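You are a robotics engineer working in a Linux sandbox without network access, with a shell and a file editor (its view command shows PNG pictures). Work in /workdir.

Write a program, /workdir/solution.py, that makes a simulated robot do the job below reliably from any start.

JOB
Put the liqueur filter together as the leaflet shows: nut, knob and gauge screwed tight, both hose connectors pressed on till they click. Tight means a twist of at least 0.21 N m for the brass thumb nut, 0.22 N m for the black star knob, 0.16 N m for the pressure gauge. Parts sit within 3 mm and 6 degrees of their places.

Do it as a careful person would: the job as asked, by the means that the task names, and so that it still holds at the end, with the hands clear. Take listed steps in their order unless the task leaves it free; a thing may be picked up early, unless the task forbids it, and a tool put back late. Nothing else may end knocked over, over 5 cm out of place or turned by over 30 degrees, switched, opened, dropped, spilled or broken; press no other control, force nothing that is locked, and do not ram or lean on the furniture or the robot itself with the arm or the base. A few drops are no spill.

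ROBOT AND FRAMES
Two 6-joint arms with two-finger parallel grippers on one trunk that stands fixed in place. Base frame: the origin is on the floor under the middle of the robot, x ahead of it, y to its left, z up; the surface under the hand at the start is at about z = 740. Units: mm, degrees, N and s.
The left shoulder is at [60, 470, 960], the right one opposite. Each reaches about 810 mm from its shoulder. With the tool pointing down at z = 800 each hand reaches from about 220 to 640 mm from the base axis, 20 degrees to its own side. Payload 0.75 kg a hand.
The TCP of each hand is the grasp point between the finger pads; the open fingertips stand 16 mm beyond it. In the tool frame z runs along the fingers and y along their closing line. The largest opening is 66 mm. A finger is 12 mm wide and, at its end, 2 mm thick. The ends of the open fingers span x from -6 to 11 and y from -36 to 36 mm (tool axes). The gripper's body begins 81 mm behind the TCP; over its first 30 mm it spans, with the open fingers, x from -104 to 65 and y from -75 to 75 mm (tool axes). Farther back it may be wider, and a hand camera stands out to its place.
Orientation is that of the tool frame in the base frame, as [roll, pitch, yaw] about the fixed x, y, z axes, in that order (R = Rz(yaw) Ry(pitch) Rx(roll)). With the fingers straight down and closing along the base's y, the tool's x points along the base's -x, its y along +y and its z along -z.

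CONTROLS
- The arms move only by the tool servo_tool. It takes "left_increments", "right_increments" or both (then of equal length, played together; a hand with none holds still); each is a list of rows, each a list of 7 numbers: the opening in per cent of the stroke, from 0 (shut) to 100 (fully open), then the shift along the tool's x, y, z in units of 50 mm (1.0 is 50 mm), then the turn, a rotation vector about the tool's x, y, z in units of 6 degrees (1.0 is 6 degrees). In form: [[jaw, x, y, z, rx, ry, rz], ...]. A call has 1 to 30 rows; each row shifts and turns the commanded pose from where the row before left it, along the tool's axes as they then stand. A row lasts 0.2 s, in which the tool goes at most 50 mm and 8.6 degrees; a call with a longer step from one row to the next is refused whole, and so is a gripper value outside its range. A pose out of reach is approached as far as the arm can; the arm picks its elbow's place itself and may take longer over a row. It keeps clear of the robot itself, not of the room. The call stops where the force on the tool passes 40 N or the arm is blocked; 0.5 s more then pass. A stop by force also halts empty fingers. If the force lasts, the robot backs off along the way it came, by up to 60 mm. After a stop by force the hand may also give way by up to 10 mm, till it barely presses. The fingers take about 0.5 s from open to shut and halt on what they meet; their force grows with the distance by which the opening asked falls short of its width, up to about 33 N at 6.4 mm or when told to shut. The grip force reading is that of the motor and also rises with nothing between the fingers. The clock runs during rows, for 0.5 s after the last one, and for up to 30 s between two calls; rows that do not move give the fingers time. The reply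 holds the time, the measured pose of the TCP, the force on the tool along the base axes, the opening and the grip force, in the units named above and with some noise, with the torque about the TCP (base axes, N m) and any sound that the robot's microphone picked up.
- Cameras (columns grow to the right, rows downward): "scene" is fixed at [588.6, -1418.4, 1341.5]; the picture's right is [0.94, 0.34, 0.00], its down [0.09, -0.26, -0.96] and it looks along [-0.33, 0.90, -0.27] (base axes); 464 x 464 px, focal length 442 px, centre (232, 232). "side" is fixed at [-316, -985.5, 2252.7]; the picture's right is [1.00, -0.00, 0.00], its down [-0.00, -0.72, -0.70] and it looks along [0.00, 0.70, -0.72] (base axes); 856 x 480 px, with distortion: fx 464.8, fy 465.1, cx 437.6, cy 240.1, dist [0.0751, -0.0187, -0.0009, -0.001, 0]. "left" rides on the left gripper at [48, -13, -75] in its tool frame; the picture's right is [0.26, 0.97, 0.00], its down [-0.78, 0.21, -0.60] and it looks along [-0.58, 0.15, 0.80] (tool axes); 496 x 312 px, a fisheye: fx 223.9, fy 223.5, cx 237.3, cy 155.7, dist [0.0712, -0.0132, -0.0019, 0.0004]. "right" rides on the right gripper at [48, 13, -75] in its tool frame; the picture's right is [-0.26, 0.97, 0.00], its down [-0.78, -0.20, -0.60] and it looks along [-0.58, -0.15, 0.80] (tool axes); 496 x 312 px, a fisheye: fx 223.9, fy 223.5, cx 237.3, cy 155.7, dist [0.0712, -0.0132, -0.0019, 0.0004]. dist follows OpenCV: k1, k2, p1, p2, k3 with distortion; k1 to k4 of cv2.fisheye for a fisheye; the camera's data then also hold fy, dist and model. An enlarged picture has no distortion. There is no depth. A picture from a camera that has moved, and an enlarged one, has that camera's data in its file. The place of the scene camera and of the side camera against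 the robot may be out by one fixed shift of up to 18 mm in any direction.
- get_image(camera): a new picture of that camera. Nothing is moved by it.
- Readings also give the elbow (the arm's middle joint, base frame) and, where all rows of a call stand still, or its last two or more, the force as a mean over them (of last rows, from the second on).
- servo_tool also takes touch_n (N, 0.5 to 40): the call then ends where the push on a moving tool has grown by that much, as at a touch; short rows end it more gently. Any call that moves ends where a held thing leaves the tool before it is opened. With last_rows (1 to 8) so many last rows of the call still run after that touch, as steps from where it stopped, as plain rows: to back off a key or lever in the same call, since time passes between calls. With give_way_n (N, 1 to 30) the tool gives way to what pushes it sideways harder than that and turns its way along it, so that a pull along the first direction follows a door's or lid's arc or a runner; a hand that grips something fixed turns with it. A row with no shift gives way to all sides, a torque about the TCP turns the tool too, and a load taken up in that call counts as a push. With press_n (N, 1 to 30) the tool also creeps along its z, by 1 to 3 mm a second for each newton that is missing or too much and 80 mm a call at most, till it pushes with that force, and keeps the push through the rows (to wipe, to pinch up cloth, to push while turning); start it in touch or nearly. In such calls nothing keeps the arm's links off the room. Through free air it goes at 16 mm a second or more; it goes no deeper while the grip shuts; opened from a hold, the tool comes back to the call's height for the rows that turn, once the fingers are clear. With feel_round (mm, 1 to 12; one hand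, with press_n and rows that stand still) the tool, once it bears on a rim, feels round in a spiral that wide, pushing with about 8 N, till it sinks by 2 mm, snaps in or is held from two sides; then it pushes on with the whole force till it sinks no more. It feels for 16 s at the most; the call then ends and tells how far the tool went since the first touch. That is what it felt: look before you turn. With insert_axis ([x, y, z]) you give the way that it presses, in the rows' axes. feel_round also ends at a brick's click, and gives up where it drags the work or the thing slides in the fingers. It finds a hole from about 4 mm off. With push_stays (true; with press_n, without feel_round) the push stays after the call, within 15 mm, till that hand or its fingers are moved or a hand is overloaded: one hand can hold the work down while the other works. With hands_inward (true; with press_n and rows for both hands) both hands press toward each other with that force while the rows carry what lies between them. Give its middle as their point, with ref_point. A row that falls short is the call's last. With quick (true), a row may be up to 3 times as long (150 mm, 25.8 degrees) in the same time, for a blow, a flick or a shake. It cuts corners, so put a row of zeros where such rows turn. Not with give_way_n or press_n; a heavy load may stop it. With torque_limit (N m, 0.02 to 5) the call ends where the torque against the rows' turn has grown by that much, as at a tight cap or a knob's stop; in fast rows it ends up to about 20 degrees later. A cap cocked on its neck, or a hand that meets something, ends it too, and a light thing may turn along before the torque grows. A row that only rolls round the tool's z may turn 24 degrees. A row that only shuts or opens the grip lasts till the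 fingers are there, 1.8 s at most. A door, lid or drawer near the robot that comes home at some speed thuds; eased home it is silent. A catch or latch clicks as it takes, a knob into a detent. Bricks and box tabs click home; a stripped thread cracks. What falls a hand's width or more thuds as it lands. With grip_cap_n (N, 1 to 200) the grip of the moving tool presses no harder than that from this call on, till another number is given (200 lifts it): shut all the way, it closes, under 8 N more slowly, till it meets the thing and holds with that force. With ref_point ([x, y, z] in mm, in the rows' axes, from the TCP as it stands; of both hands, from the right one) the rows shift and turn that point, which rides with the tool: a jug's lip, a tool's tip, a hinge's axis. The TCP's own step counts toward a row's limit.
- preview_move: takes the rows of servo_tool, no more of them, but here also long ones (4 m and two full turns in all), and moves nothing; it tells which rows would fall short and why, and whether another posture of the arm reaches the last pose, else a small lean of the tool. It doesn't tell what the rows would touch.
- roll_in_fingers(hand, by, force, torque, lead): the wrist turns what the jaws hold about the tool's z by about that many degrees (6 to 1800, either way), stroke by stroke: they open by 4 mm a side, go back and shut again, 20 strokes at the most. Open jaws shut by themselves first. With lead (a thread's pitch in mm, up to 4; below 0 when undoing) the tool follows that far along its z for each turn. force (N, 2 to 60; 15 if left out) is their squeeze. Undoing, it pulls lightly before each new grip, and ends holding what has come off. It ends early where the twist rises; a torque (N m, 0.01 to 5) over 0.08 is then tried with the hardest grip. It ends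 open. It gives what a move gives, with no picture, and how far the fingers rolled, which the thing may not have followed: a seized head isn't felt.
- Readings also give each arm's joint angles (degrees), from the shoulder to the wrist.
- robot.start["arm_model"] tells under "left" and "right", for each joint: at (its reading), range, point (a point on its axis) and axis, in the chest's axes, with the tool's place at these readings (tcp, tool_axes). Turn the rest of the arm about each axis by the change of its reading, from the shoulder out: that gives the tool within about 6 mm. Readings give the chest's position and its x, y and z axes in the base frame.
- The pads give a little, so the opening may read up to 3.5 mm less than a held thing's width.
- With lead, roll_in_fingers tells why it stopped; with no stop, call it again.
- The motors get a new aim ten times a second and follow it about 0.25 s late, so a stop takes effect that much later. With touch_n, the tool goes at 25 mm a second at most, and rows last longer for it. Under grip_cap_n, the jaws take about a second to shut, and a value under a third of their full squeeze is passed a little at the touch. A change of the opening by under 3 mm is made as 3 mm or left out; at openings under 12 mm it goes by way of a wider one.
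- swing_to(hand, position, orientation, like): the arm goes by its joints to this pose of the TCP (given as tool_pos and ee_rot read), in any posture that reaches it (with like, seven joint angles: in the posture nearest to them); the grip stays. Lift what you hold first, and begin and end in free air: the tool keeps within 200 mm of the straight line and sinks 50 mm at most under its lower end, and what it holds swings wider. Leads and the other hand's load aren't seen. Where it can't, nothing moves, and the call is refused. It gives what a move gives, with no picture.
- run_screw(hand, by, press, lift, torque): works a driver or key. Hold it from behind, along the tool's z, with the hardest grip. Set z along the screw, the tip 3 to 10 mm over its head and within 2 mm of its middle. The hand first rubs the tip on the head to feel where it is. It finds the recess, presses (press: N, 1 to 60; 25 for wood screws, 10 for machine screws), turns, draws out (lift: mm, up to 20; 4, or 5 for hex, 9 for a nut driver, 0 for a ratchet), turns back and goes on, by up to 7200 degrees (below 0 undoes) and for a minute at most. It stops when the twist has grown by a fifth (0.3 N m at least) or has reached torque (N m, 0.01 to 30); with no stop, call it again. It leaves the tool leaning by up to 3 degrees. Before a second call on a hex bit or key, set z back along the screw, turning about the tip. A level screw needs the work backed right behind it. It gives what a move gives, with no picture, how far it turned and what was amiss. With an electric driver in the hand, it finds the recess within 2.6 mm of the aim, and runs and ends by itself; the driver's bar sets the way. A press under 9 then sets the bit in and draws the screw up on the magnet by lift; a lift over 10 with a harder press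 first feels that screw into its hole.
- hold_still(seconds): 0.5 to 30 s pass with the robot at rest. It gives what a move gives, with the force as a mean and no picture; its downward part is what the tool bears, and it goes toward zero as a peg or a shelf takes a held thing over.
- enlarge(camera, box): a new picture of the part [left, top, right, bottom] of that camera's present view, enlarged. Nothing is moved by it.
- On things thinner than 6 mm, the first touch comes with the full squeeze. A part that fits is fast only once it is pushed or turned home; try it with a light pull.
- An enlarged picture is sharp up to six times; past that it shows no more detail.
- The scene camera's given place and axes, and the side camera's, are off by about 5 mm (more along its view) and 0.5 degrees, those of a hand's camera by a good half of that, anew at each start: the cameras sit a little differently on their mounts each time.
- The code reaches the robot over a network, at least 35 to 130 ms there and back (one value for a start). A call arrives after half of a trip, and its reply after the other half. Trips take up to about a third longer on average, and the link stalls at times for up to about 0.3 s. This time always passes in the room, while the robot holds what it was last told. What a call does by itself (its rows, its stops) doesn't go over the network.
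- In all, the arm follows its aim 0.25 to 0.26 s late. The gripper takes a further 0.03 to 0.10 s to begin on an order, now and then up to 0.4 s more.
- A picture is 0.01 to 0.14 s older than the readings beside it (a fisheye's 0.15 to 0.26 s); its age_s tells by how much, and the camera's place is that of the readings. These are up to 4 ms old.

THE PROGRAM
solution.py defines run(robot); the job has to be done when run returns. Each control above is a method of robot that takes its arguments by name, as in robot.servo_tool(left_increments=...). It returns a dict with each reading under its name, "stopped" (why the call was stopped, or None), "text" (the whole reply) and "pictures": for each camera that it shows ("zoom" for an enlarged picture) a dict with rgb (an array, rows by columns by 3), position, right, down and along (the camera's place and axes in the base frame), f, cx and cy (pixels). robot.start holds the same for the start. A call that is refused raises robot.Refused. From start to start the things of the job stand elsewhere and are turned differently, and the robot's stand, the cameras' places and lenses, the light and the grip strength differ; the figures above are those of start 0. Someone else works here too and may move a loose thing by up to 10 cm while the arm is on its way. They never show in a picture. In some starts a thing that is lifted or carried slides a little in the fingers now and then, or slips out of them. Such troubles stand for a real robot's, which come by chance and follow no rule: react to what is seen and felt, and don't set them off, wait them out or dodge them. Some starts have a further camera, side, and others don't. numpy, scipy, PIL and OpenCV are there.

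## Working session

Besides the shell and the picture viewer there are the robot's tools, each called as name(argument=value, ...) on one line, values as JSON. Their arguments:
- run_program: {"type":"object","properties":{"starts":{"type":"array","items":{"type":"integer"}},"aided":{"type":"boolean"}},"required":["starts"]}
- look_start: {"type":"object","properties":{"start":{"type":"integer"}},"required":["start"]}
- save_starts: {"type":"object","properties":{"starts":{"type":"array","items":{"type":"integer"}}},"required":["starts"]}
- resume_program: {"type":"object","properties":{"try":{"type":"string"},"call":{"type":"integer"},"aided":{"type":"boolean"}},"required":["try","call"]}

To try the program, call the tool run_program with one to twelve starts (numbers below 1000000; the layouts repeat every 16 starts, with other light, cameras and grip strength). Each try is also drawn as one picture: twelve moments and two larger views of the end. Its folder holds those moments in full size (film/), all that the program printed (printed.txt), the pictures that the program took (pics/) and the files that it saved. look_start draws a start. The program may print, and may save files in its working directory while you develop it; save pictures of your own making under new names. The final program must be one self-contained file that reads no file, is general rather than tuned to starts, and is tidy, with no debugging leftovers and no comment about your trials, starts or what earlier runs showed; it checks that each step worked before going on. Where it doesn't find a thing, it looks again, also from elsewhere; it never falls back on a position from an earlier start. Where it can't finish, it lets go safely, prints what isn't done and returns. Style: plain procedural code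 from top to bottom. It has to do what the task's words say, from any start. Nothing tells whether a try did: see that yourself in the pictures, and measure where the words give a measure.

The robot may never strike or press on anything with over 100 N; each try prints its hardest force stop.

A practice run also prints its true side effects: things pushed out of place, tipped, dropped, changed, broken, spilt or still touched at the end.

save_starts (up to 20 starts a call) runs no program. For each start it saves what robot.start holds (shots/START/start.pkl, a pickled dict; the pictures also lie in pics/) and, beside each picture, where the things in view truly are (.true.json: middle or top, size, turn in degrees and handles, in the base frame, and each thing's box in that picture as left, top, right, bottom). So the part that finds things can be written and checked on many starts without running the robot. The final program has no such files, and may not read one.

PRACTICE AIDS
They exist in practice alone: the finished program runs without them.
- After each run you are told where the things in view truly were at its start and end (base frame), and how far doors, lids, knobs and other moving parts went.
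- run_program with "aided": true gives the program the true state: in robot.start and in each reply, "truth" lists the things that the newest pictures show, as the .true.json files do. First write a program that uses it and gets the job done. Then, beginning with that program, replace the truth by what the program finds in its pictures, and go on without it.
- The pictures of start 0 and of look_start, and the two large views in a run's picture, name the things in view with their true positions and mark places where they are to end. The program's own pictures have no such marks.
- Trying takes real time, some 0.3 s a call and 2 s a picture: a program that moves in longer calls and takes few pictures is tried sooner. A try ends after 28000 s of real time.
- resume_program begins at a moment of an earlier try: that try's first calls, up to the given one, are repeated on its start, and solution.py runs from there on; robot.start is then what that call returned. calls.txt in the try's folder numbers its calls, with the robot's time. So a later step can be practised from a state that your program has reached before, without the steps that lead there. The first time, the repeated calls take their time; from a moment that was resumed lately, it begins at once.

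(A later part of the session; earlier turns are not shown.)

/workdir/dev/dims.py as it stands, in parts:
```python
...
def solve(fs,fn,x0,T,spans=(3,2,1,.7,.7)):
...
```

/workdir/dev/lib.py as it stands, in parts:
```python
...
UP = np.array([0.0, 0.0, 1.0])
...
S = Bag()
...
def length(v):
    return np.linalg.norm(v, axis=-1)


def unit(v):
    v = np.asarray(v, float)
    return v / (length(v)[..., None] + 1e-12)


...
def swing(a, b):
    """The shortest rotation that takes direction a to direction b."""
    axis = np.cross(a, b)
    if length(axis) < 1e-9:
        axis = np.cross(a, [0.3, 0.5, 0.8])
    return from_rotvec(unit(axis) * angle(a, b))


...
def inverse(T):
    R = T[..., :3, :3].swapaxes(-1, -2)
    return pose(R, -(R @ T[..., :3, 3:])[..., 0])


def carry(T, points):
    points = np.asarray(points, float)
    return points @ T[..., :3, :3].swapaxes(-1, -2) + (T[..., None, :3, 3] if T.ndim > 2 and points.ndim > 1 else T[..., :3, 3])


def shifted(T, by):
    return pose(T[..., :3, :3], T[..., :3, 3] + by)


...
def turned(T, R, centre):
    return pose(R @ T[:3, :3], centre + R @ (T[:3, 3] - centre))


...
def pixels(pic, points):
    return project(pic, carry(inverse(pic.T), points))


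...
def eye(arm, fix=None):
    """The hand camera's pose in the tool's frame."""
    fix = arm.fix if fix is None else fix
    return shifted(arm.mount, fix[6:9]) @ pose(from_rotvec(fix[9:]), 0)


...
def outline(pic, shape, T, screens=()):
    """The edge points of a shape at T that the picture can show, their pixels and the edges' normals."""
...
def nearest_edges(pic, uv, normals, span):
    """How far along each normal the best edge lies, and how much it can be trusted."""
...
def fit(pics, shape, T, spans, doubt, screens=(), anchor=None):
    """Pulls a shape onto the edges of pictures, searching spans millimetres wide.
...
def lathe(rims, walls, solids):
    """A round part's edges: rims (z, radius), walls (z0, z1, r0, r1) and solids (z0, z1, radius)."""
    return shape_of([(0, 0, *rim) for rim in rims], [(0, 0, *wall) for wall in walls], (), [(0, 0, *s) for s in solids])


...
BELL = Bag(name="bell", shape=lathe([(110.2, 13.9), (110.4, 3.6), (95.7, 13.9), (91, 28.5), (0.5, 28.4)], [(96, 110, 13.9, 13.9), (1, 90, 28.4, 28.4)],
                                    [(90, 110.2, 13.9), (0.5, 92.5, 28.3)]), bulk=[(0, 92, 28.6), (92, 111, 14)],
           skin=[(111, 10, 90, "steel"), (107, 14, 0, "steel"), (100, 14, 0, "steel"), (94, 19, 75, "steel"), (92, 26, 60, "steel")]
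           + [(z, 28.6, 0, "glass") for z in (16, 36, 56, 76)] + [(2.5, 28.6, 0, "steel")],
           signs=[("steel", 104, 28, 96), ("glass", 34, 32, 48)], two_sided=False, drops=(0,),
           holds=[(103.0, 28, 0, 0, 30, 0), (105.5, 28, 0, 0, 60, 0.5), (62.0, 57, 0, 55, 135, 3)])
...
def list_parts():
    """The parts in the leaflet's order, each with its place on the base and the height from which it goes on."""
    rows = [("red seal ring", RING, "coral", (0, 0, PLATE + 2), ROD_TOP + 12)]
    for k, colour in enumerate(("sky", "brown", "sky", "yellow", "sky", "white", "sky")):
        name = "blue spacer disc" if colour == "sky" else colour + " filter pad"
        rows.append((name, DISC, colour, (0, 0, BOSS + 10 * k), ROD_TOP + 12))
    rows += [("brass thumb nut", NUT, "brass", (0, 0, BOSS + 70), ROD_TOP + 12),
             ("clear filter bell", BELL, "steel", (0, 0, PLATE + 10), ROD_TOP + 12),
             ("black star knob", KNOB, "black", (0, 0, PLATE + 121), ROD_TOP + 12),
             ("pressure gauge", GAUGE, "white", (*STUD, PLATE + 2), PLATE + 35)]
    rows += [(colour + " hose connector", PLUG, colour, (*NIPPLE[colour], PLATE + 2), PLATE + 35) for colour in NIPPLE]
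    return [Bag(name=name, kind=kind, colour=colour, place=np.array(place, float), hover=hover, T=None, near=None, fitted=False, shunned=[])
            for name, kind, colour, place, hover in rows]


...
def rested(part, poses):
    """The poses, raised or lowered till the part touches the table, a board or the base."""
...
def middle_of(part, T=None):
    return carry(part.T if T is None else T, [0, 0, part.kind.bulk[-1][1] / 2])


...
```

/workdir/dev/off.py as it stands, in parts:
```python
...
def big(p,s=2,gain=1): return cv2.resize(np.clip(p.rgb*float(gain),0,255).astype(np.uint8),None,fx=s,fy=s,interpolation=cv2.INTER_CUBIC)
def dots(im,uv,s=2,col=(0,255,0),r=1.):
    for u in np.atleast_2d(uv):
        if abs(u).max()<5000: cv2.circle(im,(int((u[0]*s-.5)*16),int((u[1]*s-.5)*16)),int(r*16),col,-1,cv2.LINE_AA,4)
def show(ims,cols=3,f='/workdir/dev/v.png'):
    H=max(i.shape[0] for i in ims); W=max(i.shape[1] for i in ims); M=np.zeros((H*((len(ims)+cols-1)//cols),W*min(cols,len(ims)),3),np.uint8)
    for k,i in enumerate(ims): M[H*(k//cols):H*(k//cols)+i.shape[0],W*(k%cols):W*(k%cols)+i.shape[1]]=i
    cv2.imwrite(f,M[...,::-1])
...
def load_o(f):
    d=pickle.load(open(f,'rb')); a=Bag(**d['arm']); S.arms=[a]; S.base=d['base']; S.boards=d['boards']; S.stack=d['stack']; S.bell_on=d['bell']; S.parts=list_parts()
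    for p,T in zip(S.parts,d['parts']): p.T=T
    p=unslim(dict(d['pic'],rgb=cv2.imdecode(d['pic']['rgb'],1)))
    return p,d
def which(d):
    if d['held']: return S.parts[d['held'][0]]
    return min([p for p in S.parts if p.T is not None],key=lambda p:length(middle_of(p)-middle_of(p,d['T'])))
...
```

View /workdir/dev/v.png

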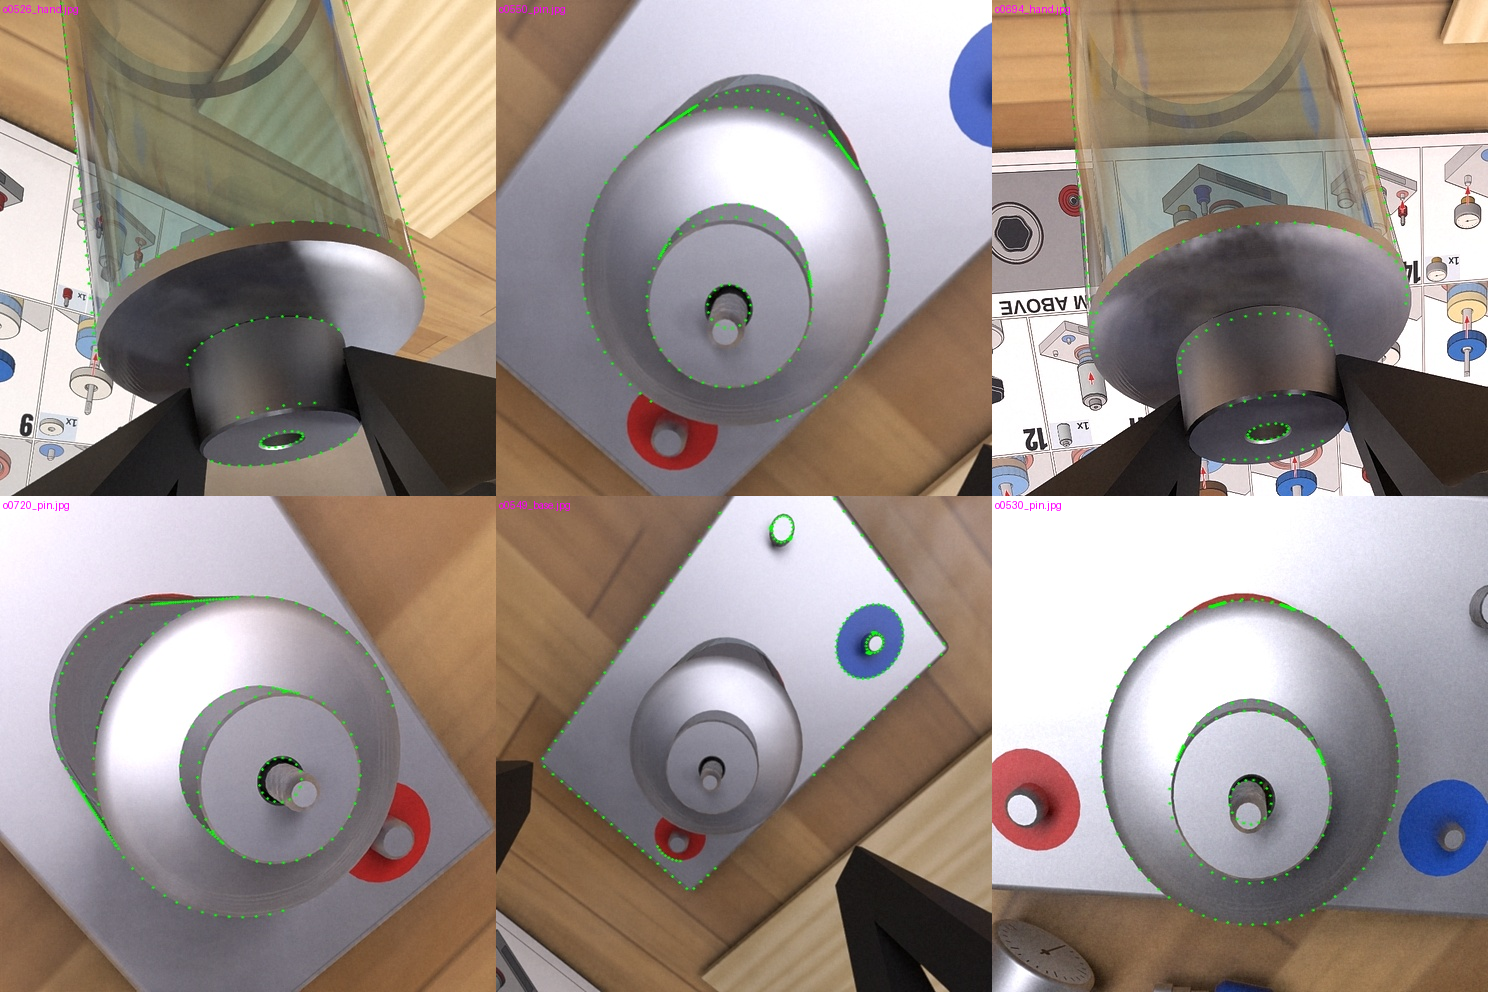

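```bash
cd /workdir/dev && cat > h2.py <<'E'
from off import *
import glob
ims=[]
for s in (58,59,50,49,52,62):
    fs=sorted(glob.glob(f'../runs/029_start{s}/o*_look.p'))
    got=[]
    for f in fs:
        p,d=load_o(f)
        if d['T'] is not None and which(d).kind is BELL: got.append((f,p,d))
    f,p,d=got[-2]; print(f,d['T'][:3,2].round(2))
    im=big(p,1,1.25); ims.append(im)
show(ims)
E
python3 h2.py; sed -n '/^def colour_score/,/^def /p;/^def fit_part/,/^def best_rest/p' src/s7_find.py
```

```text
../runs/029_start58/o0514_look.p [-0.01  0.    1.  ]
../runs/029_start59/o0682_look.p [ 0.5  -0.87 -0.01]
../runs/029_start50/o0477_look.p [-0.01  0.01  1.  ]
../runs/029_start49/o0500_look.p [0. 0. 1.]
../runs/029_start52/o1075_look.p [0.5  0.87 0.01]
../runs/029_start62/o0629_look.p [ 0.5  -0.87  0.  ]
def fit_part(pics, part, T, spans, doubt):
    """Fits a part to edges; its merit also takes in the colours."""
    spins = (0, 20, 40) if part.kind is KNOB else (0,)
    seen = max((fit(pics, part.kind.shape, T @ pose(about_z(spin), 0), spans, doubt) for spin in spins), key=lambda seen: seen.score)
    seen.colour = float(colour_fit(pics, part, seen.T[None])[0])
    seen.merit = seen.score * np.sqrt(max(seen.colour, 0)) * min(1, seen.count / (0.9 * len(part.kind.shape.points) + 20))
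    return seen


def best_rest(pics, part, starts):
```

View /workdir/dev/v.png

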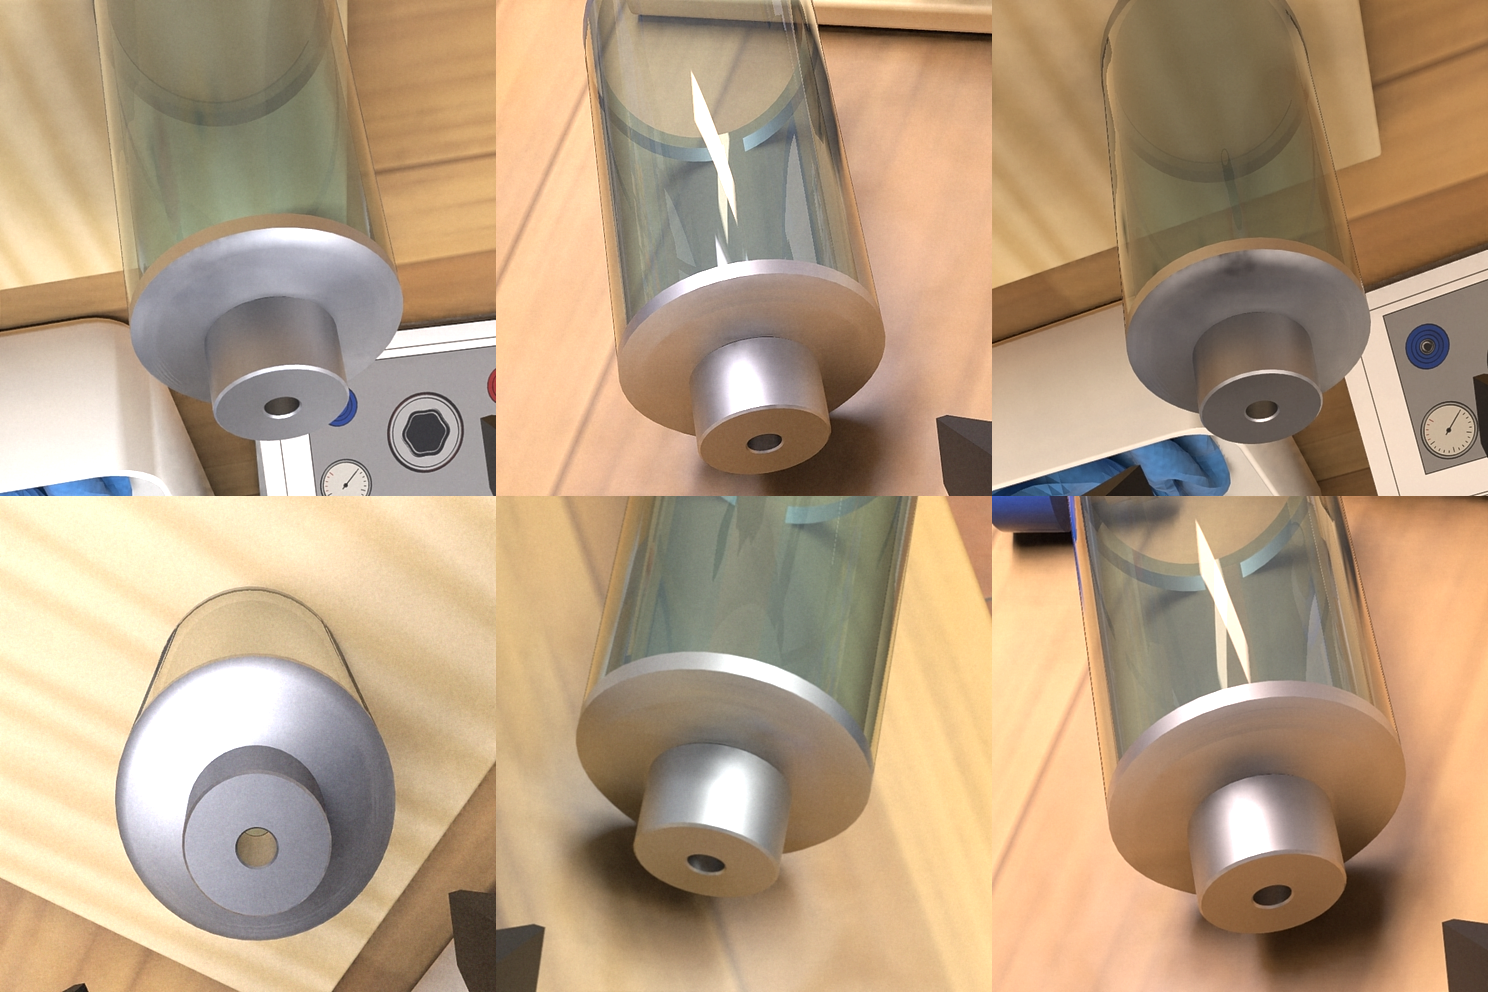

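```bash
cd /workdir && cat dev/src/s7_find.py
```

```text
# ---------------------------------------------------------------- finding things

# Middle and spread of log(red / green) and log(green / blue), then the range of log(green).
COLOURS = {"sky": (-0.61, -0.47, 0.2, 0.12, 3.5, 6), "blue": (-0.6, -0.75, 0.3, 0.22, 2.5, 6), "red": (1.1, 0.05, 0.35, 0.12, 2.5, 6),
           "coral": (0.8, 0.21, 0.22, 0.1, 3, 6), "brown": (0.315, 0.35, 0.035, 0.06, 3.5, 4.9), "yellow": (0.14, 0.64, 0.06, 0.1, 4, 6),
           "brass": (0.22, 0.9, 0.12, 0.2, 3.3, 6), "white": (0.01, 0.015, 0.055, 0.07, 4.85, 6), "steel": (0.01, 0, 0.07, 0.1, 4, 6),
           "black": (0, -0.03, 0.12, 0.15, 0, 4.35), "glass": (0, 0.13, 0.06, 0.08, 3.8, 5.1),
           "board": (0.12, 0.26, 0.045, 0.07, 4.4, 6), "table": (0.23, 0.35, 0.055, 0.08, 3.8, 6)}
CELL = 4.0
GRID = np.stack(np.meshgrid(np.arange(170, 780, CELL), np.arange(-680, 680, CELL), TABLE, indexing="ij"), -1)[:, :, 0]


def likeness(tone, colour):
    u, v, u_spread, v_spread, dark, bright = np.float32(colour).T
    lit = np.clip(1 + np.minimum(tone[..., 2] - dark, bright - tone[..., 2]) / 0.2, 0, 1)
    return lit * np.exp(-0.5 * (((tone[..., 0] - u) / u_spread) ** 2 + ((tone[..., 1] - v) / v_spread) ** 2))


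def tones_at(pic, points):
    """The colours that a picture shows at some points, and whether it shows them at all."""
    if pic.tone is None:
        r, g, b = np.log(cv2.GaussianBlur(pic.rgb.astype(np.float32), (0, 0), 0.9) / pic.arm.tint + 6).transpose(2, 0, 1)
        pic.tone = np.dstack([r - g, g - b, g])
    uv = pixels(pic, points)
    seen = in_sight(pic, uv)
    at = np.where(seen[..., None], uv, 0).astype(int)
    return pic.tone[at[..., 1], at[..., 0]], seen


def colour_map(pics, colours, height):
    """How much of the colours the pictures show over each cell of the table, and how well they see the cell."""
    total, weights, points = 0, 0, GRID + height * UP
    for pic in pics:
        tone, seen = tones_at(pic, points)
        weight = seen * unit(pic.T[:3, 3] - points)[..., 2] ** 5
        total, weights = total + weight * sum(likeness(tone, COLOURS[colour]) for colour in colours), weights + weight
    return np.float32(total / (weights + 0.02)), weights


def colour_fit(pics, part, poses):
    """For each pose: how far the part's colours show where they should, less how far they show beside it."""
    z, r, slant, names = zip(*part.kind.skin)
    points = np.vstack([circle(radius, level, 12) @ about_z(11 * k) for k, (level, radius) in enumerate(zip(z, r))])
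    slant = np.radians(np.repeat(slant, 12))[:, None]
    normals = unit(points * [1, 1, 0]) * np.cos(slant) + UP * np.sin(slant)
    names, which = np.unique(np.repeat([name or part.colour for name in names], 12), return_inverse=True)
    wall = slant[:, 0] == 0
    points, normals, which = (np.concatenate([a, a[wall] + b]) for a, b in ((points, 4 * normals[wall]), (normals, 0), (which, 0)))
    on = np.arange(len(points)) < len(wall)
    groups = np.float32(np.c_[(which[:, None] == np.arange(len(names))) & on[:, None], ~on])
    world, matches, weights = carry(poses, points), 0, 0
    for pic in pics:
        facing = (unit(carry(inverse(poses), pic.T[:3, 3])[:, None] - points) * normals).sum(-1)
        tone, seen = tones_at(pic, world)
        weight = seen * np.where(on, np.clip(2.5 * facing - 0.2, 0, 1), abs(facing) < 0.4)
        matches = matches + (weight * likeness(tone, np.array([COLOURS[name] for name in names])[which])) @ groups
        weights = weights + weight @ groups
    share, say = matches / (weights + 1), np.sqrt(weights[:, :-1])
    return (share[:, :-1] * say).sum(1) / (say.sum(1) + 0.2) - 0.6 * share[:, -1]


def rested(part, poses):
    """The poses, raised or lowered till the part touches the table, a board or the base."""
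    points = carry(poses, np.vstack([circle(r, z, 12) for z0, z1, r in part.kind.bulk for z in (z0, z1)]))
    floor = np.full(points.shape[:-1], TABLE)
    for T, half_x, half_y, top in flat_blocks():
        local = abs(carry(inverse(T), points))
        floor[(local[..., 0] < half_x - 2) & (local[..., 1] < half_y - 2)] = TABLE + top
    return shifted(poses, (floor - points[..., 2]).max(-1)[:, None] * UP)


def middle_of(part, T=None):
    return carry(part.T if T is None else T, [0, 0, part.kind.bulk[-1][1] / 2])


def best_views(pics, part, T, count):
    points = carry(T, surface(part.kind.bulk))
    worth = [in_sight(pic, pixels(pic, points)).mean() ** 2 * unit(pic.T[:3, 3] - points.mean(0))[2] ** 3 for pic in pics]
    return [pics[k] for k in np.argsort(worth)[::-1][:count] if worth[k] > max(0.03, 0.2 * max(worth))]


def off_the_edge(point):
    """The heading that leads away from the nearest edge of a board or of the base."""
    edges = [(abs(outside(*over)), bearing(T[:3, k] * np.sign(local[k])))
             for T, *half, _ in flat_blocks() for local in [carry(inverse(T), point)]
             for over in [abs(local[:2]) - half] for k in [over.argmax()]]
    return min(edges)[1]


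def poses_at(pics, part, seed, anchor):
    """For each way of resting, the pose near a seed that suits the colours in the pictures best."""
    draw, edge = np.random.default_rng(0), off_the_edge(seed)
    ways = [(0, 0, 0, 0), (7, 20, edge, 0.1), (20, 35, edge, 0.1), (7, 35, 0, 1), (84, 96, 0, 1), (84, 96, 180, 1), (180, 180, 0, 0)]
    low, high, heading, freedom = np.array(ways, float).T[:, :, None]
    best, each = np.c_[np.tile(seed[:2], (len(ways), 1)), heading, (low + high) / 2], np.arange(len(ways))
    for spread, count in (((4, 4, 60, 8), 50), ((4, 4, 25, 6), 30), ((3, 3, 12, 5), 25), ((2, 2, 8, 4), 25), ((1, 1, 4, 3), 25)):
        x, y, way, tilt = (draw.normal(0, spread, (count, 4)) * (np.arange(count) > 0)[:, None]).T
        trials = np.stack([best[:, :1] + x, best[:, 1:2] + y, best[:, 2:3] + freedom * way, np.clip(best[:, 3:] + tilt, low, high)], -1)
        R = (about_z(trials[..., 2]) @ about_y(trials[..., 3])).reshape(-1, 3, 3)
        poses = rested(part, pose(R, trials[..., :3].reshape(-1, 3) - anchor * R[..., 2]))
        scores = (colour_fit(pics, part, poses) * steadiness(part, poses)).reshape(len(ways), -1)
        best, poses = trials[each, scores.argmax(1)], poses[count * each + scores.argmax(1)]
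    return poses[scores.max(1) > max(0.12, 0.55 * scores.max())]


def steadiness(part, poses):
    """Less than one for poses from which a part would drop flat."""
    centre = upright([0, 0, part.kind.bulk[-1][1] / 2])
    tilt = np.degrees(np.arccos(np.clip(poses[:, 2, 2], -1, 1)))
    level = pose(about_z(bearing(poses[:, :3, 2])) @ about_y(90 * np.round(tilt / 90)), (poses @ centre)[:, :3, 3]) @ inverse(centre)
    above = (rested(part, poses) @ centre)[:, 2, 3] - (rested(part, level) @ centre)[:, 2, 3]
    on_edge = part.kind.two_sided * (abs(tilt - 90) < 45)
    return np.interp(above, [1.5, 4], [1, 0.65]) * (1 - 0.4 * on_edge)


def end_for_end(part, T):
    """The part turned over, with its widest section left where it is."""
    z0, z1, _ = max(part.kind.bulk, key=lambda section: section[2])
    return T @ pose(about_y(180), [0, 0, z0 + z1])


def fit_part(pics, part, T, spans, doubt):
    """Fits a part to edges; its merit also takes in the colours."""
    spins = (0, 20, 40) if part.kind is KNOB else (0,)
    seen = max((fit(pics, part.kind.shape, T @ pose(about_z(spin), 0), spans, doubt) for spin in spins), key=lambda seen: seen.score)
    seen.colour = float(colour_fit(pics, part, seen.T[None])[0])
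    seen.merit = seen.score * np.sqrt(max(seen.colour, 0)) * min(1, seen.count / (0.9 * len(part.kind.shape.points) + 20))
    return seen


def best_rest(pics, part, starts):
    """The best fit from several starting poses and from others close to the most promising of them."""
    def attempt(T):
        T = end_for_end(part, T) if part.kind.two_sided and T[2, 2] < 0 else T
        level = abs(T[2, 2]) > 0.9999
        seen = fit_part(pics, part, T, (4, 3, 2, 1.5), (*[0.5 if level else 4] * 2, 8, 5, 5, 2 if len(pics) > 1 else 0.15 if level else 0.4))
        seen.start, seen.merit = T, seen.merit * steadiness(part, seen.T[None])[0]
        return seen

    draw, height = np.random.default_rng(0), part.kind.bulk[-1][1]
    fits = [max((attempt(T @ upright(along * UP)) for along in ((0, -5, 5) if abs(T[2, 2]) < 0.5 else (0,))), key=lambda seen: seen.merit)
            for T in starts]
    fits = sorted(fits, key=lambda seen: -seen.merit)[:4]
    for k, seen in enumerate(fits):
        for n in range(9 if 0.08 < fits[0].merit < 2.5 * seen.merit else 0):
            T, centre = fits[k].T, middle_of(part, fits[k].T)
            if abs(seen.start[2, 2]) > 0.9999:
                T = turned(T, swing(T[:3, 2], seen.start[:3, 2]), centre)
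            elif abs(T[2, 2]) > 0.5:
                T = turned(T, from_rotvec(draw.normal(0, 8, 3)), centre)
            else:
                T = end_for_end(part, T) if n % 3 == 0 else T @ upright(draw.normal(0, 0.08 * height) * UP)
            T = rested(part, shifted(T, draw.normal(0, 2.5 if n else 0, 3))[None])[0]
            fits[k] = max(fits[k], attempt(T), key=lambda seen: seen.merit)
            if fits[k].score > 0.6:
                break
    return max(fits, key=lambda seen: seen.merit)


def search(pics, part, near=None, seeds=4):
    """The places on the table where the pictures show such a part, the best first."""
    found, far = [], CELL * length(np.indices((41, 41)).T - 20.0)
    wood, weights = colour_map(pics, ["table", "board"], 4)
    shown = np.float32(weights > 0.02)
    for colour, height, radius, anchor in part.kind.signs:
        share, _ = colour_map(pics, [colour or part.colour], height)
        inside, beside = far < radius + 1, (far > radius + 4) & (far < radius + 16)
        ring = np.float32((far > radius + 12) & (far < radius + 45))
        on_table = np.clip((cv2.filter2D(shown * (wood > 0.2), -1, ring) + 20) / (cv2.filter2D(shown, -1, ring) + 30) / 0.6, 0, 1)
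        on_table *= np.where(GRID[..., 0] > S.back - 14, 0.6, 1)
        response = cv2.filter2D(share, -1, inside / inside.sum() - beside / beside.sum()) * on_table
        if near is not None:
            response *= length(GRID[..., :2] - near[:2]) < 150
        for _ in range(seeds):
            cell = np.unravel_index(response.argmax(), response.shape)
            if response[cell] < 0.08:
                break
            response *= length(GRID - GRID[cell]) > radius + 12
            views = best_views(pics, part, upright(GRID[cell] + (height - anchor) * UP), 3)
            starts = poses_at(views, part, GRID[cell], anchor) if views else []
            if len(starts):
                seen = best_rest(views, part, starts)
                seen.merit *= on_table[cell] * min(1, seen.score / 0.42) ** 2
                found.append(seen)
    return sorted(found, key=lambda seen: -seen.merit)


def cover(pics, points):
    """Blots a known thing out of the pictures."""
    for pic in pics:
        local = carry(inverse(pic.T), points)
        if local[:, 2].min() > 10:
            hull = cv2.convexHull(np.clip(project(pic, local), -3000, 3000).astype(np.int32))
            pic.covered = cv2.fillConvexPoly(pic.covered.astype(np.uint8), hull, 1) > 0


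def cover_part(pics, part, T):
    for section in part.kind.bulk:
        cover(pics, carry(T, surface([section])))


def cover_known(pics, without=None):
    cover(pics, carry(S.base, surface([(PLATE, ROD_TOP, 6)])))
    cover(pics, carry(S.base, circle(23, BOSS, 16)))
    for x, y in NIPPLE.values():
        cover(pics, carry(S.base, circle(16, PLATE, 16) + [x, y, 0]))
    for part in S.parts:
        if part is not without and part.T is not None:
            cover_part(pics, part, part.T)


def find_boards(pics):
    """The two boards, by their paler wood and then by their edges."""
    S.boards = []
    pale = colour_map(pics, ["board"], BOARD)[0] - colour_map(pics, ["table"], BOARD)[0]
    for (half_x, half_y), pegs in BOARDS:
        best, offsets = None, CELL * (np.indices((91, 91)).transpose(1, 2, 0) - 45.0)
        for yaw in range(-88, 90, 4):
            local = abs(offsets @ about_z(yaw)[:2, :2])
            kernel = (local[..., 0] < half_x) & (local[..., 1] < half_y)
            response = cv2.filter2D(pale, -1, kernel / kernel.sum(), borderType=cv2.BORDER_CONSTANT)
            if best is None or response.max() > best[0]:
                best = response.max(), pose(about_z(yaw), GRID.reshape(-1, 3)[response.argmax()])
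        if best[0] > 0.15:
            corners = [(x * half_x, y * half_y, BOARD) for x, y in ((-1, -1), (1, -1), (1, 1), (-1, 1))]
            shape = shape_of(lines=[(corners[k - 1], corners[k]) for k in range(4)])
            views = sorted(pics, key=lambda pic: length(pic.T[:3, 3] - best[1][:3, 3]))[:8]
            T = fit(views, shape, best[1], (8, 6, 4, 3, 2), (0.01, 0.01, 4, 8, 8, 0.01)).T
            S.boards.append(Bag(T=T, half=(half_x, half_y), pegs=pegs))
            local = abs(carry(inverse(T), GRID))
            pale[(local[..., 0] < half_x) & (local[..., 1] < half_y)] = -1


def map_table(pics, least):
    """Where the table is bare, and how far back the leaflet and other things of at least that many cells across begin."""
    wood, weights = colour_map(pics, ["table", "board"], 2)
    S.bare = cv2.medianBlur(np.uint8((wood > 0.3) | (weights < 0.02) & (GRID[..., 0] > 330)), 5) > 0
    clutter = cv2.morphologyEx(np.uint8(~S.bare), cv2.MORPH_OPEN, np.ones((least, least), np.uint8))
    clutter[(GRID[..., 0] < 540) | (abs(GRID[..., 1]) > 620)] = 0
    clutter[-8:] = 1
    _, labels = cv2.connectedComponents(clutter)
    near_edge = S.bare[GRID[:, 0, 0] < 400].mean(0) > 0.2
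    back, y = np.where(near_edge, GRID[(labels == labels[-1, 0]).argmax(0), 0, 0], 750), GRID[0, :, 1]
    S.back = (back + abs(y[:, None] - y)).min(1)


def adopt(part, found):
    """Takes the best find that isn't another known part for the part."""
    for seen in found:
        centre = middle_of(part, seen.T)
        if seen.merit > 0.18 and all(length(middle_of(known) - centre) > 18 for known in S.parts if known.T is not None):
            part.T = rested(part, seen.T[None])[0]
            return True
    return False


def spot_parts(pics):
    """Looks for all parts whose places aren't known."""
    cover_known(pics)
    for kind in (BELL, PLUG, RING, KNOB, NUT, DISC, GAUGE):
        for colour in COLOURS:
            missing = [part for part in S.parts if part.kind is kind and part.colour == colour and part.T is None]
            found = search(pics, missing[0], seeds=len(missing) + 3) if missing else []
            for part in missing:
                if adopt(part, found):
                    cover_part(pics, part, part.T)


def overlook():
    """Enlarged pictures of the whole table, from both hands."""
    pics = []
    for arm in S.arms[::-1]:
        take_turn(arm)
        for T in lookouts(arm):
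            travel(arm, T)
            pics += [develop(arm, S.robot.enlarge(camera=arm.name, box=[u, 0, u + 200, 200])["pictures"]["zoom"]) for u in (40, 236)]
    return pics


def survey(pics):
    find_boards(pics)
    map_table(pics, 17)
    spot_parts(pics)
    cover(pics, carry(S.base, [[x, y, z] for x in (-92, 92) for y in (-60, 60) for z in (0, PLATE)]))
    map_table(pics, 5)
```

```bash
cd /workdir/dev && cat d2.py; cat > h3.py <<'E'
from off import *
import glob,pickle
L=[]
for s in (49,50,51,52,53,54,56,57,58,59,61,62):
    for f in sorted(glob.glob(f'../runs/029_start{s}/o*_look.p')+glob.glob(f'../runs/029_start{s}/o*_hand.p')+glob.glob(f'../runs/029_start{s}/o*_pin.p')):
        d=pickle.load(open(f,'rb'))
        if d['T'] is None:
            continue
        S.parts=list_parts()
        for p,T in zip(S.parts,d['parts']): p.T=T
        if f.endswith('hand.p'): k=d['held'][0]
        elif f.endswith('pin.p'):
            loc=carry(inverse(d['base']),d['T'][:3,3]); k=9 if length(loc[:2])<10 and d['bell'] and abs(loc[2]-34)<5 else -1
        else: k=[p is which(d) for p in S.parts].index(True)
        if k==9:
            t=[t for t in d['truth'] if t['name']=='clear filter bell']
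            L.append(f); print(f[13:],t and t[0]['tilt'],end=' | ')
pickle.dump(L,open('bell_pics.pkl','wb'))
E
python3 h3.py
```

```text
from off import *
import glob,collections
# per-rim (dr,dz) by joint least squares over views of level parts
MAIN=dict(disc=-.15,gauge=-.15,bell=-.25)
V=collections.defaultdict(list)
for f in sorted(sum([glob.glob(g) for g in sys.argv[1:]],[])):
    p,d=load_o(f)
    if d['T'] is None or abs(d['T'][2,2])<.9995: continue
    part=which(d); T=rested(part,turned(d['T'],swing(d['T'][:3,2],UP),middle_of(part,d['T']))[None])[0]
    T=fit_part([p],part,T,(2,1.5,1),(.3,.3,8,3,3,2)).T
    pts,uv,n=outline(p,part.kind.shape,T); px=p.f/length(T[:3,3]-p.T[:3,3]); off,tr=nearest_edges(p,uv,n,1.3*px)
    L=carry(inverse(T),pts); rad=unit(L*[1,1,0])
    g=lambda v:((pixels(p,carry(T,L+.1*v))-uv)*n).sum(1)/.1/px
    V[part.kind.name].append((L,off/px,tr,g(rad),g(UP),g(np.eye(3)[0]),g(np.eye(3)[1]),T[2,3]-rested(part,T[None])[0][2,3]))
for name,views in V.items():
    L=np.vstack([v[0] for v in views]); sh=[p.kind for p in S.parts if p.kind.name==name][0].shape
    key=lambda L:[(round(z,1),round(r,1) if name!='knob' else 0) for z,r in zip(L[:,2],length(L[:,:2]))]
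    rims=sorted(set(key(sh.points))); nv=len(views); N=2*len(rims)+1+3*nv; A=[];b=[];w=[]
    for k,(L,off,tr,gr,gz,gx,gy,dz) in enumerate(views):
        for i,kk in enumerate(key(L)):
            a=np.zeros(N)
            if kk in rims: j=rims.index(kk); a[2*j],a[2*j+1]=gr[i],gz[i]
            else: a[2*len(rims)]=gr[i]
            a[N-3*nv+3*k:N-3*nv+3*k+3]=gx[i],gy[i],gz[i]; A.append(a); b.append(off[i]+gz[i]*dz-(gr[i]*MAIN.get(name,0) if kk not in rims else 0)); w.append(tr[i])
    A,b,w=map(np.array,(A,b,w)); P=np.diag(1/np.r_[[1.]*(2*len(rims)+1),[3,3,3]*nv]**2); x=np.zeros(N)
    if name in MAIN: P[2*len(rims),2*len(rims)]=1e5
    for it in range(8):
        W=w/(1+((b-A@x)/.2)**2)/.6**2; x=np.linalg.solve(A.T@(A*W[:,None])+P,A.T@(W*b))
    print(name,nv,'wall dr %.2f'%x[2*len(rims)],'res %.2f'%np.median(abs(b-A@x)[w>.5]))
    for j,r in enumerate(rims): m=A[:,2*j]!=0; print('   z,r',*r,'-> dz %.2f dr %.2f'%(x[2*j+1],x[2*j]),'n',m.sum(),'trust %.2f'%w[m].mean() if m.any() else '','good %.2f'%(w[m]*(abs(b-A@x)[m]<.25)).mean() if m.any() else '')
    print('   dz of views',x[N-3*nv+2::3].round(1))
tart49/o0500_look.p 0 | tart49/o0502_look.p 0 | tart49/o0507_hand.p 2 | tart49/o0512_hand.p 0 | tart49/o0530_pin.p 0 | tart50/o0477_look.p 0 | tart50/o0479_look.p 0 | tart50/o0488_hand.p 2 | tart50/o0493_hand.p 2 | tart50/o0518_pin.p 0 | tart51/o0617_look.p 0 | tart51/o0619_look.p 0 | tart51/o0628_hand.p 1 | tart51/o0633_hand.p 1 | tart51/o0657_pin.p 0 | tart52/o0729_look.p 90 | tart52/o0772_look.p 90 | tart52/o0774_look.p 90 | tart52/o0783_look.p 90 | tart52/o0787_look.p 90 | tart52/o0830_look.p 90 | tart52/o0834_look.p 90 | tart52/o0877_look.p 90 | tart52/o0879_look.p 90 | tart52/o0884_hand.p 91 | tart52/o0896_look.p 90 | tart52/o0900_look.p 90 | tart52/o0904_look.p 90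 | tart52/o0908_look.p 90 | tart52/o0912_look.p 90 | tart52/o0916_look.p 90 | tart52/o0920_look.p 90 | tart52/o0929_look.p 90 | tart52/o0933_look.p 90 | tart52/o0937_look.p 90 | tart52/o0941_look.p 90 | tart52/o0945_look.p 90 | tart52/o0949_look.p 90 | tart52/o0953_look.p 90 | tart52/o0962_look.p 90 | tart52/o0978_look.p 90 | tart52/o0982_look.p 90 | tart52/o0986_look.p 90 | tart52/o0990_look.p 90 | tart52/o0994_look.p 90 | tart52/o1003_look.p 90 | tart52/o1007_look.p 90 | tart52/o1011_look.p 90 | tart52/o1015_look.p 90 | tart52/o1019_look.p 90 | tart52/o1023_look.p 90 | tart52/o1075_look.p 90 | tart52/o1077_look.p 90 | tart52/o1084_hand.p 89 | tart52/o1089_hand.p 1 | tart52/o1114_pin.p 1 | tart53/o0518_look.p 0 | tart53/o0520_look.p 0 | tart53/o0528_hand.p 1 | tart53/o0533_hand.p 0 | tart53/o0558_pin.p 0 | tart54/o0549_look.p 90 | tart54/o0552_look.p 90 | tart54/o0555_look.p 90 | tart54/o0557_look.p 90 | tart54/o0564_hand.p 90 | tart54/o0569_hand.p 1 | tart54/o0584_pin.p 1 | tart54/o0587_pin.p 1 | tart56/o0570_look.p 0 | tart56/o0572_look.p 0 | tart56/o0577_hand.p 1 | tart56/o0582_hand.p 0 | tart56/o0607_pin.p 0 | tart57/o0471_look.p 0 | tart57/o0473_look.p 0 | tart57/o0479_hand.p 2 | tart57/o0484_hand.p 2 | tart57/o0503_pin.p 1 | tart58/o0514_look.p 0 | tart58/o0516_look.p 0 | tart58/o0521_hand.p 2 | tart58/o0526_hand.p 2 | tart58/o0550_pin.p 2 | tart59/o0660_look.p 90 | tart59/o0662_look.p 90 | tart59/o0672_hand.p 90 | tart59/o0682_look.p 90 | tart59/o0684_look.p 90 | tart59/o0689_hand.p 90 | tart59/o0694_hand.p 3 | tart59/o0720_pin.p 2 | tart61/o0518_look.p 0 | tart61/o0520_look.p 0 | tart61/o0528_hand.p 1 | tart61/o0533_hand.p 1 | tart61/o0559_pin.p 0 | tart62/o0507_look.p 90 | tart62/o0509_look.p 90 | tart62/o0515_hand.p 91 | tart62/o0532_look.p 90 | tart62/o0582_look.p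 90 | tart62/o0584_look.p 90 | tart62/o0588_look.p 90 | tart62/o0592_look.p 90 | tart62/o0602_look.p 90 | tart62/o0612_look.p 90 | tart62/o0629_look.p 90 | tart62/o0631_look.p 90 | tart62/o0637_hand.p 90 | tart62/o0642_hand.p 1 | tart62/o0659_pin.p 0 | 
```

```bash
cd /workdir/dev && cat > h4.py <<'E'
from off import *
def shape(rims,walls=[(96, 110, 13.9, 13.9), (1, 90, 28.4, 28.4)]):
    return lathe(rims,walls,[(90,110.2,13.9),(88,91.5,28.3)])
R=[(111,13.2),(110.2,13.9),(111,3.6),(95.7,13.9),(91.7,28.5),(88.5,28.5),(0,26),(4,26)]
ims=[]
for f in ('58/o0516','50/o0479','57/o0473'):
    p,d=load_o(f'../runs/029_start{f}_look.p'); part=S.parts[9]
    T=rested(part,turned(d['T'],swing(d['T'][:3,2],UP),middle_of(part,d['T']))[None])[0]
    sh=shape(R); r=fit([p],sh,T,(1.5,1,.7),(.1,.1,3,3,3,3)); print(r.score,r.T[2,3]-T[2,3])
    im=big(p,2,1.3); dots(im,outline(p,sh,r.T)[1],2,r=1); ims.append(im[:,200:900])
show(ims)
E
python3 h4.py
```

```text
0.32055637682887667 -0.29501845988011155
0.37859887945418536 -0.4094918861651422
0.3875292068353621 -0.6250501703153759
```

View /workdir/dev/v.png

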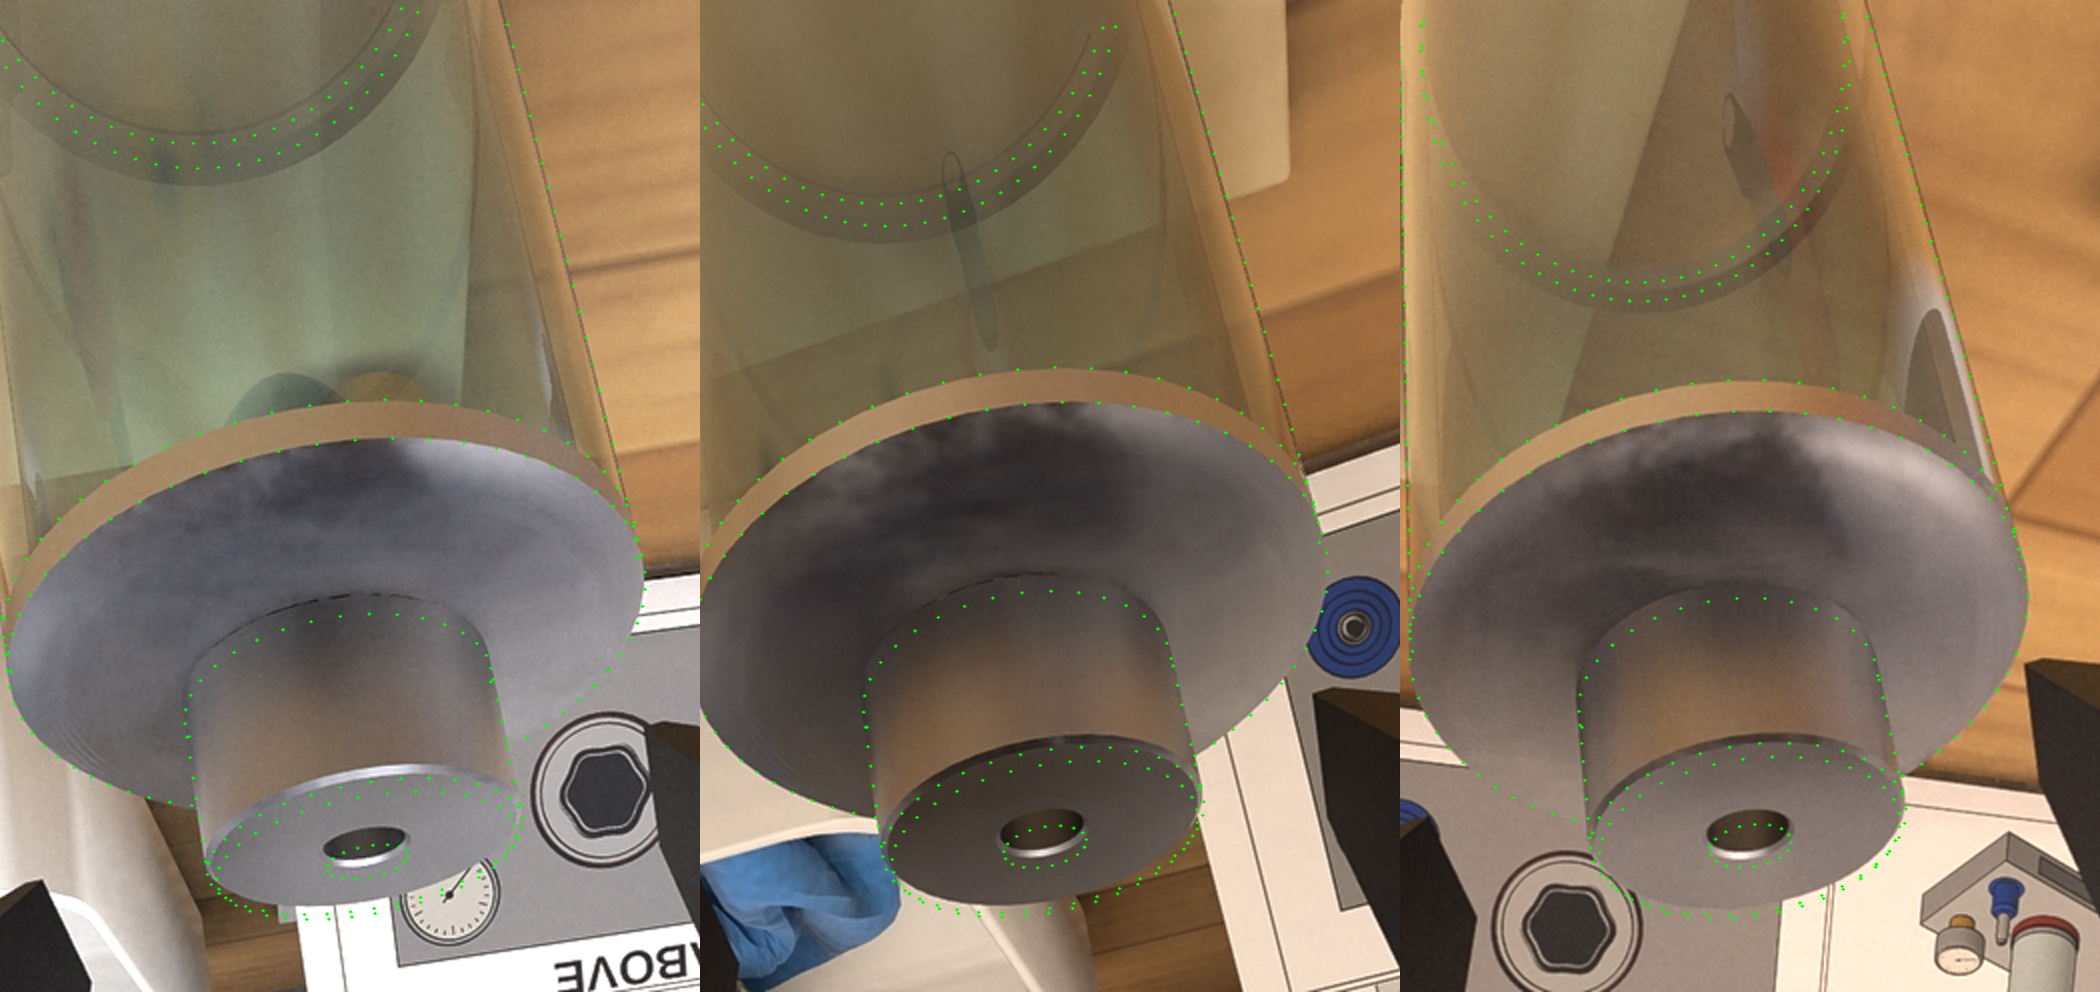

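```bash
cd /workdir/dev && cat > h5.py <<'E'
from off import *
import pickle
L0=[f for f in pickle.load(open('bell_pics.pkl','rb')) if 'look' in f]
views=[]
for f in L0:
    p,d=load_o(f)
    if d['T'][2,2]>.99: views.append((f,p,d,S.arms,rested(S.parts[9],turned(d['T'],swing(d['T'][:3,2],UP),middle_of(S.parts[9],d['T']))[None])[0]))
R=np.array([(111,13.3),(110.3,14),(111,3.7),(95.7,14),(93.4,28.5),(90.2,28.5),(0,28.4),(3.5,28.4)],float); W=[14,28.5]
def mk(R): 
    return lathe([tuple(r) for r in R],[(96,110,W[0],W[0]),(1,90,W[1],W[1])],[(90,R[1][0],R[1][1]),(R[5][0],R[4][0],R[4][1])])
for it,span in enumerate((1.3,1.0,.7,.5,.5)):
    sh=mk(R); V=[]; sc=[]
    for k,(f,p,d,arms,T) in enumerate(views):
        S.arms=arms
        r=max((fit([p],sh,shifted(T,dz*UP),(1.5,1,.7,.5),(.15,.15,3,3,3,3)) for dz in ((-2,0,2) if it==0 else (0,))),key=lambda r:r.score); T=r.T; views[k]=(f,p,d,arms,T); sc.append(r.score)
        pts,uv,n=outline(p,sh,T); px=p.f/length(T[:3,3]+90*UP-p.T[:3,3]); off,tr=nearest_edges(p,uv,n,span*px)
        L=carry(inverse(T),pts); rad=unit(L*[1,1,0])
        g=lambda v:((pixels(p,carry(T,L+.1*v))-uv)*n).sum(1)/.1/px
        V.append((L,off/px,tr,g(rad),g(UP),g(np.eye(3)[0]),g(np.eye(3)[1])))
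    nv=len(V); N=2*len(R)+2+3*nv; A=[];b=[];w=[]
    for k,(L,off,tr,gr,gz,gx,gy) in enumerate(V):
        for i,l in enumerate(L):
            a=np.zeros(N); dd=length(R-[l[2],length(l[:2])])
            if dd.min()<1e-4: j=dd.argmin(); a[2*j],a[2*j+1]=gr[i],gz[i]
            else: a[2*len(R)+(length(l[:2])>20)]=gr[i]
            a[N-3*nv+3*k:N-3*nv+3*k+3]=gx[i],gy[i],gz[i]; A.append(a); b.append(off[i]); w.append(tr[i])
    A,b,w=map(np.array,(A,b,w)); P=np.diag(1/np.r_[[1.]*(2*len(R)+2),[3,3,3]*nv]**2); x=np.zeros(N); P[1,1]=1e5; P[2*len(R),2*len(R)]=1e5
    for _ in range(8):
        Wt=w/(1+((b-A@x)/.2)**2)/.6**2; x=np.linalg.solve(A.T@(A*Wt[:,None])+P,A.T@(Wt*b))
    R[:,1]+=x[0:2*len(R):2]; R[:,0]+=x[1:2*len(R):2]; W[1]+=x[2*len(R)+1]
    print(it,np.mean(sc).round(2),R.round(2).tolist(),W)
for j in range(len(R)): m=A[:,2*j]!=0; print(R[j],m.sum(),w[m].mean().round(2),(w[m]*(abs(b-A@x)[m]<.25)).mean().round(2))
print([round(T[2,3]-rested(S.parts[9],T[None])[0][2,3],1) for *_,T in views], [round(T[2,3],1) for *_,T in views])
ims=[]
for f,p,d,arms,T in views:
    if any(k in f for k in ('58/o0516','50/o0479','49/o0502')): im=big(p,2,1.3); dots(im,outline(p,mk(R),T)[1],2,r=1); ims.append(im[:,200:900])
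show(ims)
E
python3 h5.py
```

```text
0 0.52 [[111.0, 13.51], [110.48, 14.01], [110.58, 3.65], [95.31, 14.0], [92.94, 28.54], [89.96, 28.59], [-0.38, 28.48], [4.36, 28.67]] [14, np.float64(28.51018480349335)]
1 0.64 [[111.0, 13.52], [110.48, 14.01], [110.54, 3.64], [95.28, 14.0], [92.92, 28.54], [89.96, 28.61], [-0.33, 28.48], [4.37, 28.69]] [14, np.float64(28.49564210496341)]
2 0.64 [[111.0, 13.5], [110.47, 14.02], [110.54, 3.63], [95.29, 13.99], [92.92, 28.53], [89.97, 28.6], [-0.24, 28.46], [4.41, 28.69]] [14, np.float64(28.48443255758563)]
3 0.64 [[111.0, 13.49], [110.48, 14.02], [110.56, 3.62], [95.31, 13.99], [92.93, 28.52], [89.97, 28.59], [-0.18, 28.46], [4.46, 28.68]] [14, np.float64(28.480523541370335)]
4 0.65 [[111.0, 13.49], [110.48, 14.01], [110.56, 3.62], [95.32, 13.99], [92.93, 28.52], [89.97, 28.58], [-0.15, 28.45], [4.49, 28.68]] [14, np.float64(28.478946451798258)]
[111.    13.49] 576 0.82 0.74
[110.48  14.01] 608 0.81 0.74
[110.56   3.62] 272 0.95 0.88
[95.32 13.99] 300 0.83 0.8
[92.93 28.52] 969 0.93 0.9
[89.97 28.58] 485 0.74 0.66
[-0.15 28.45] 611 0.6 0.47
[ 4.49 28.68] 629 0.7 0.63
[np.float64(7.7), np.float64(7.8), np.float64(7.0), np.float64(7.2), np.float64(-0.9), np.float64(-1.1), np.float64(-0.5), np.float64(-0.1), np.float64(-1.4), np.float64(-1.7), np.float64(7.0), np.float64(7.1), np.float64(-1.7), np.float64(-1.8), np.float64(-1.8), np.float64(-1.6)] [np.float64(747.8), np.float64(747.9), np.float64(747.2), np.float64(747.2), np.float64(748.2), np.float64(748.0), np.float64(748.6), np.float64(749.1), np.float64(747.7), np.float64(747.4), np.float64(747.2), np.float64(747.2), np.float64(747.2), np.float64(747.2), np.float64(747.3), np.float64(747.5)]
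```

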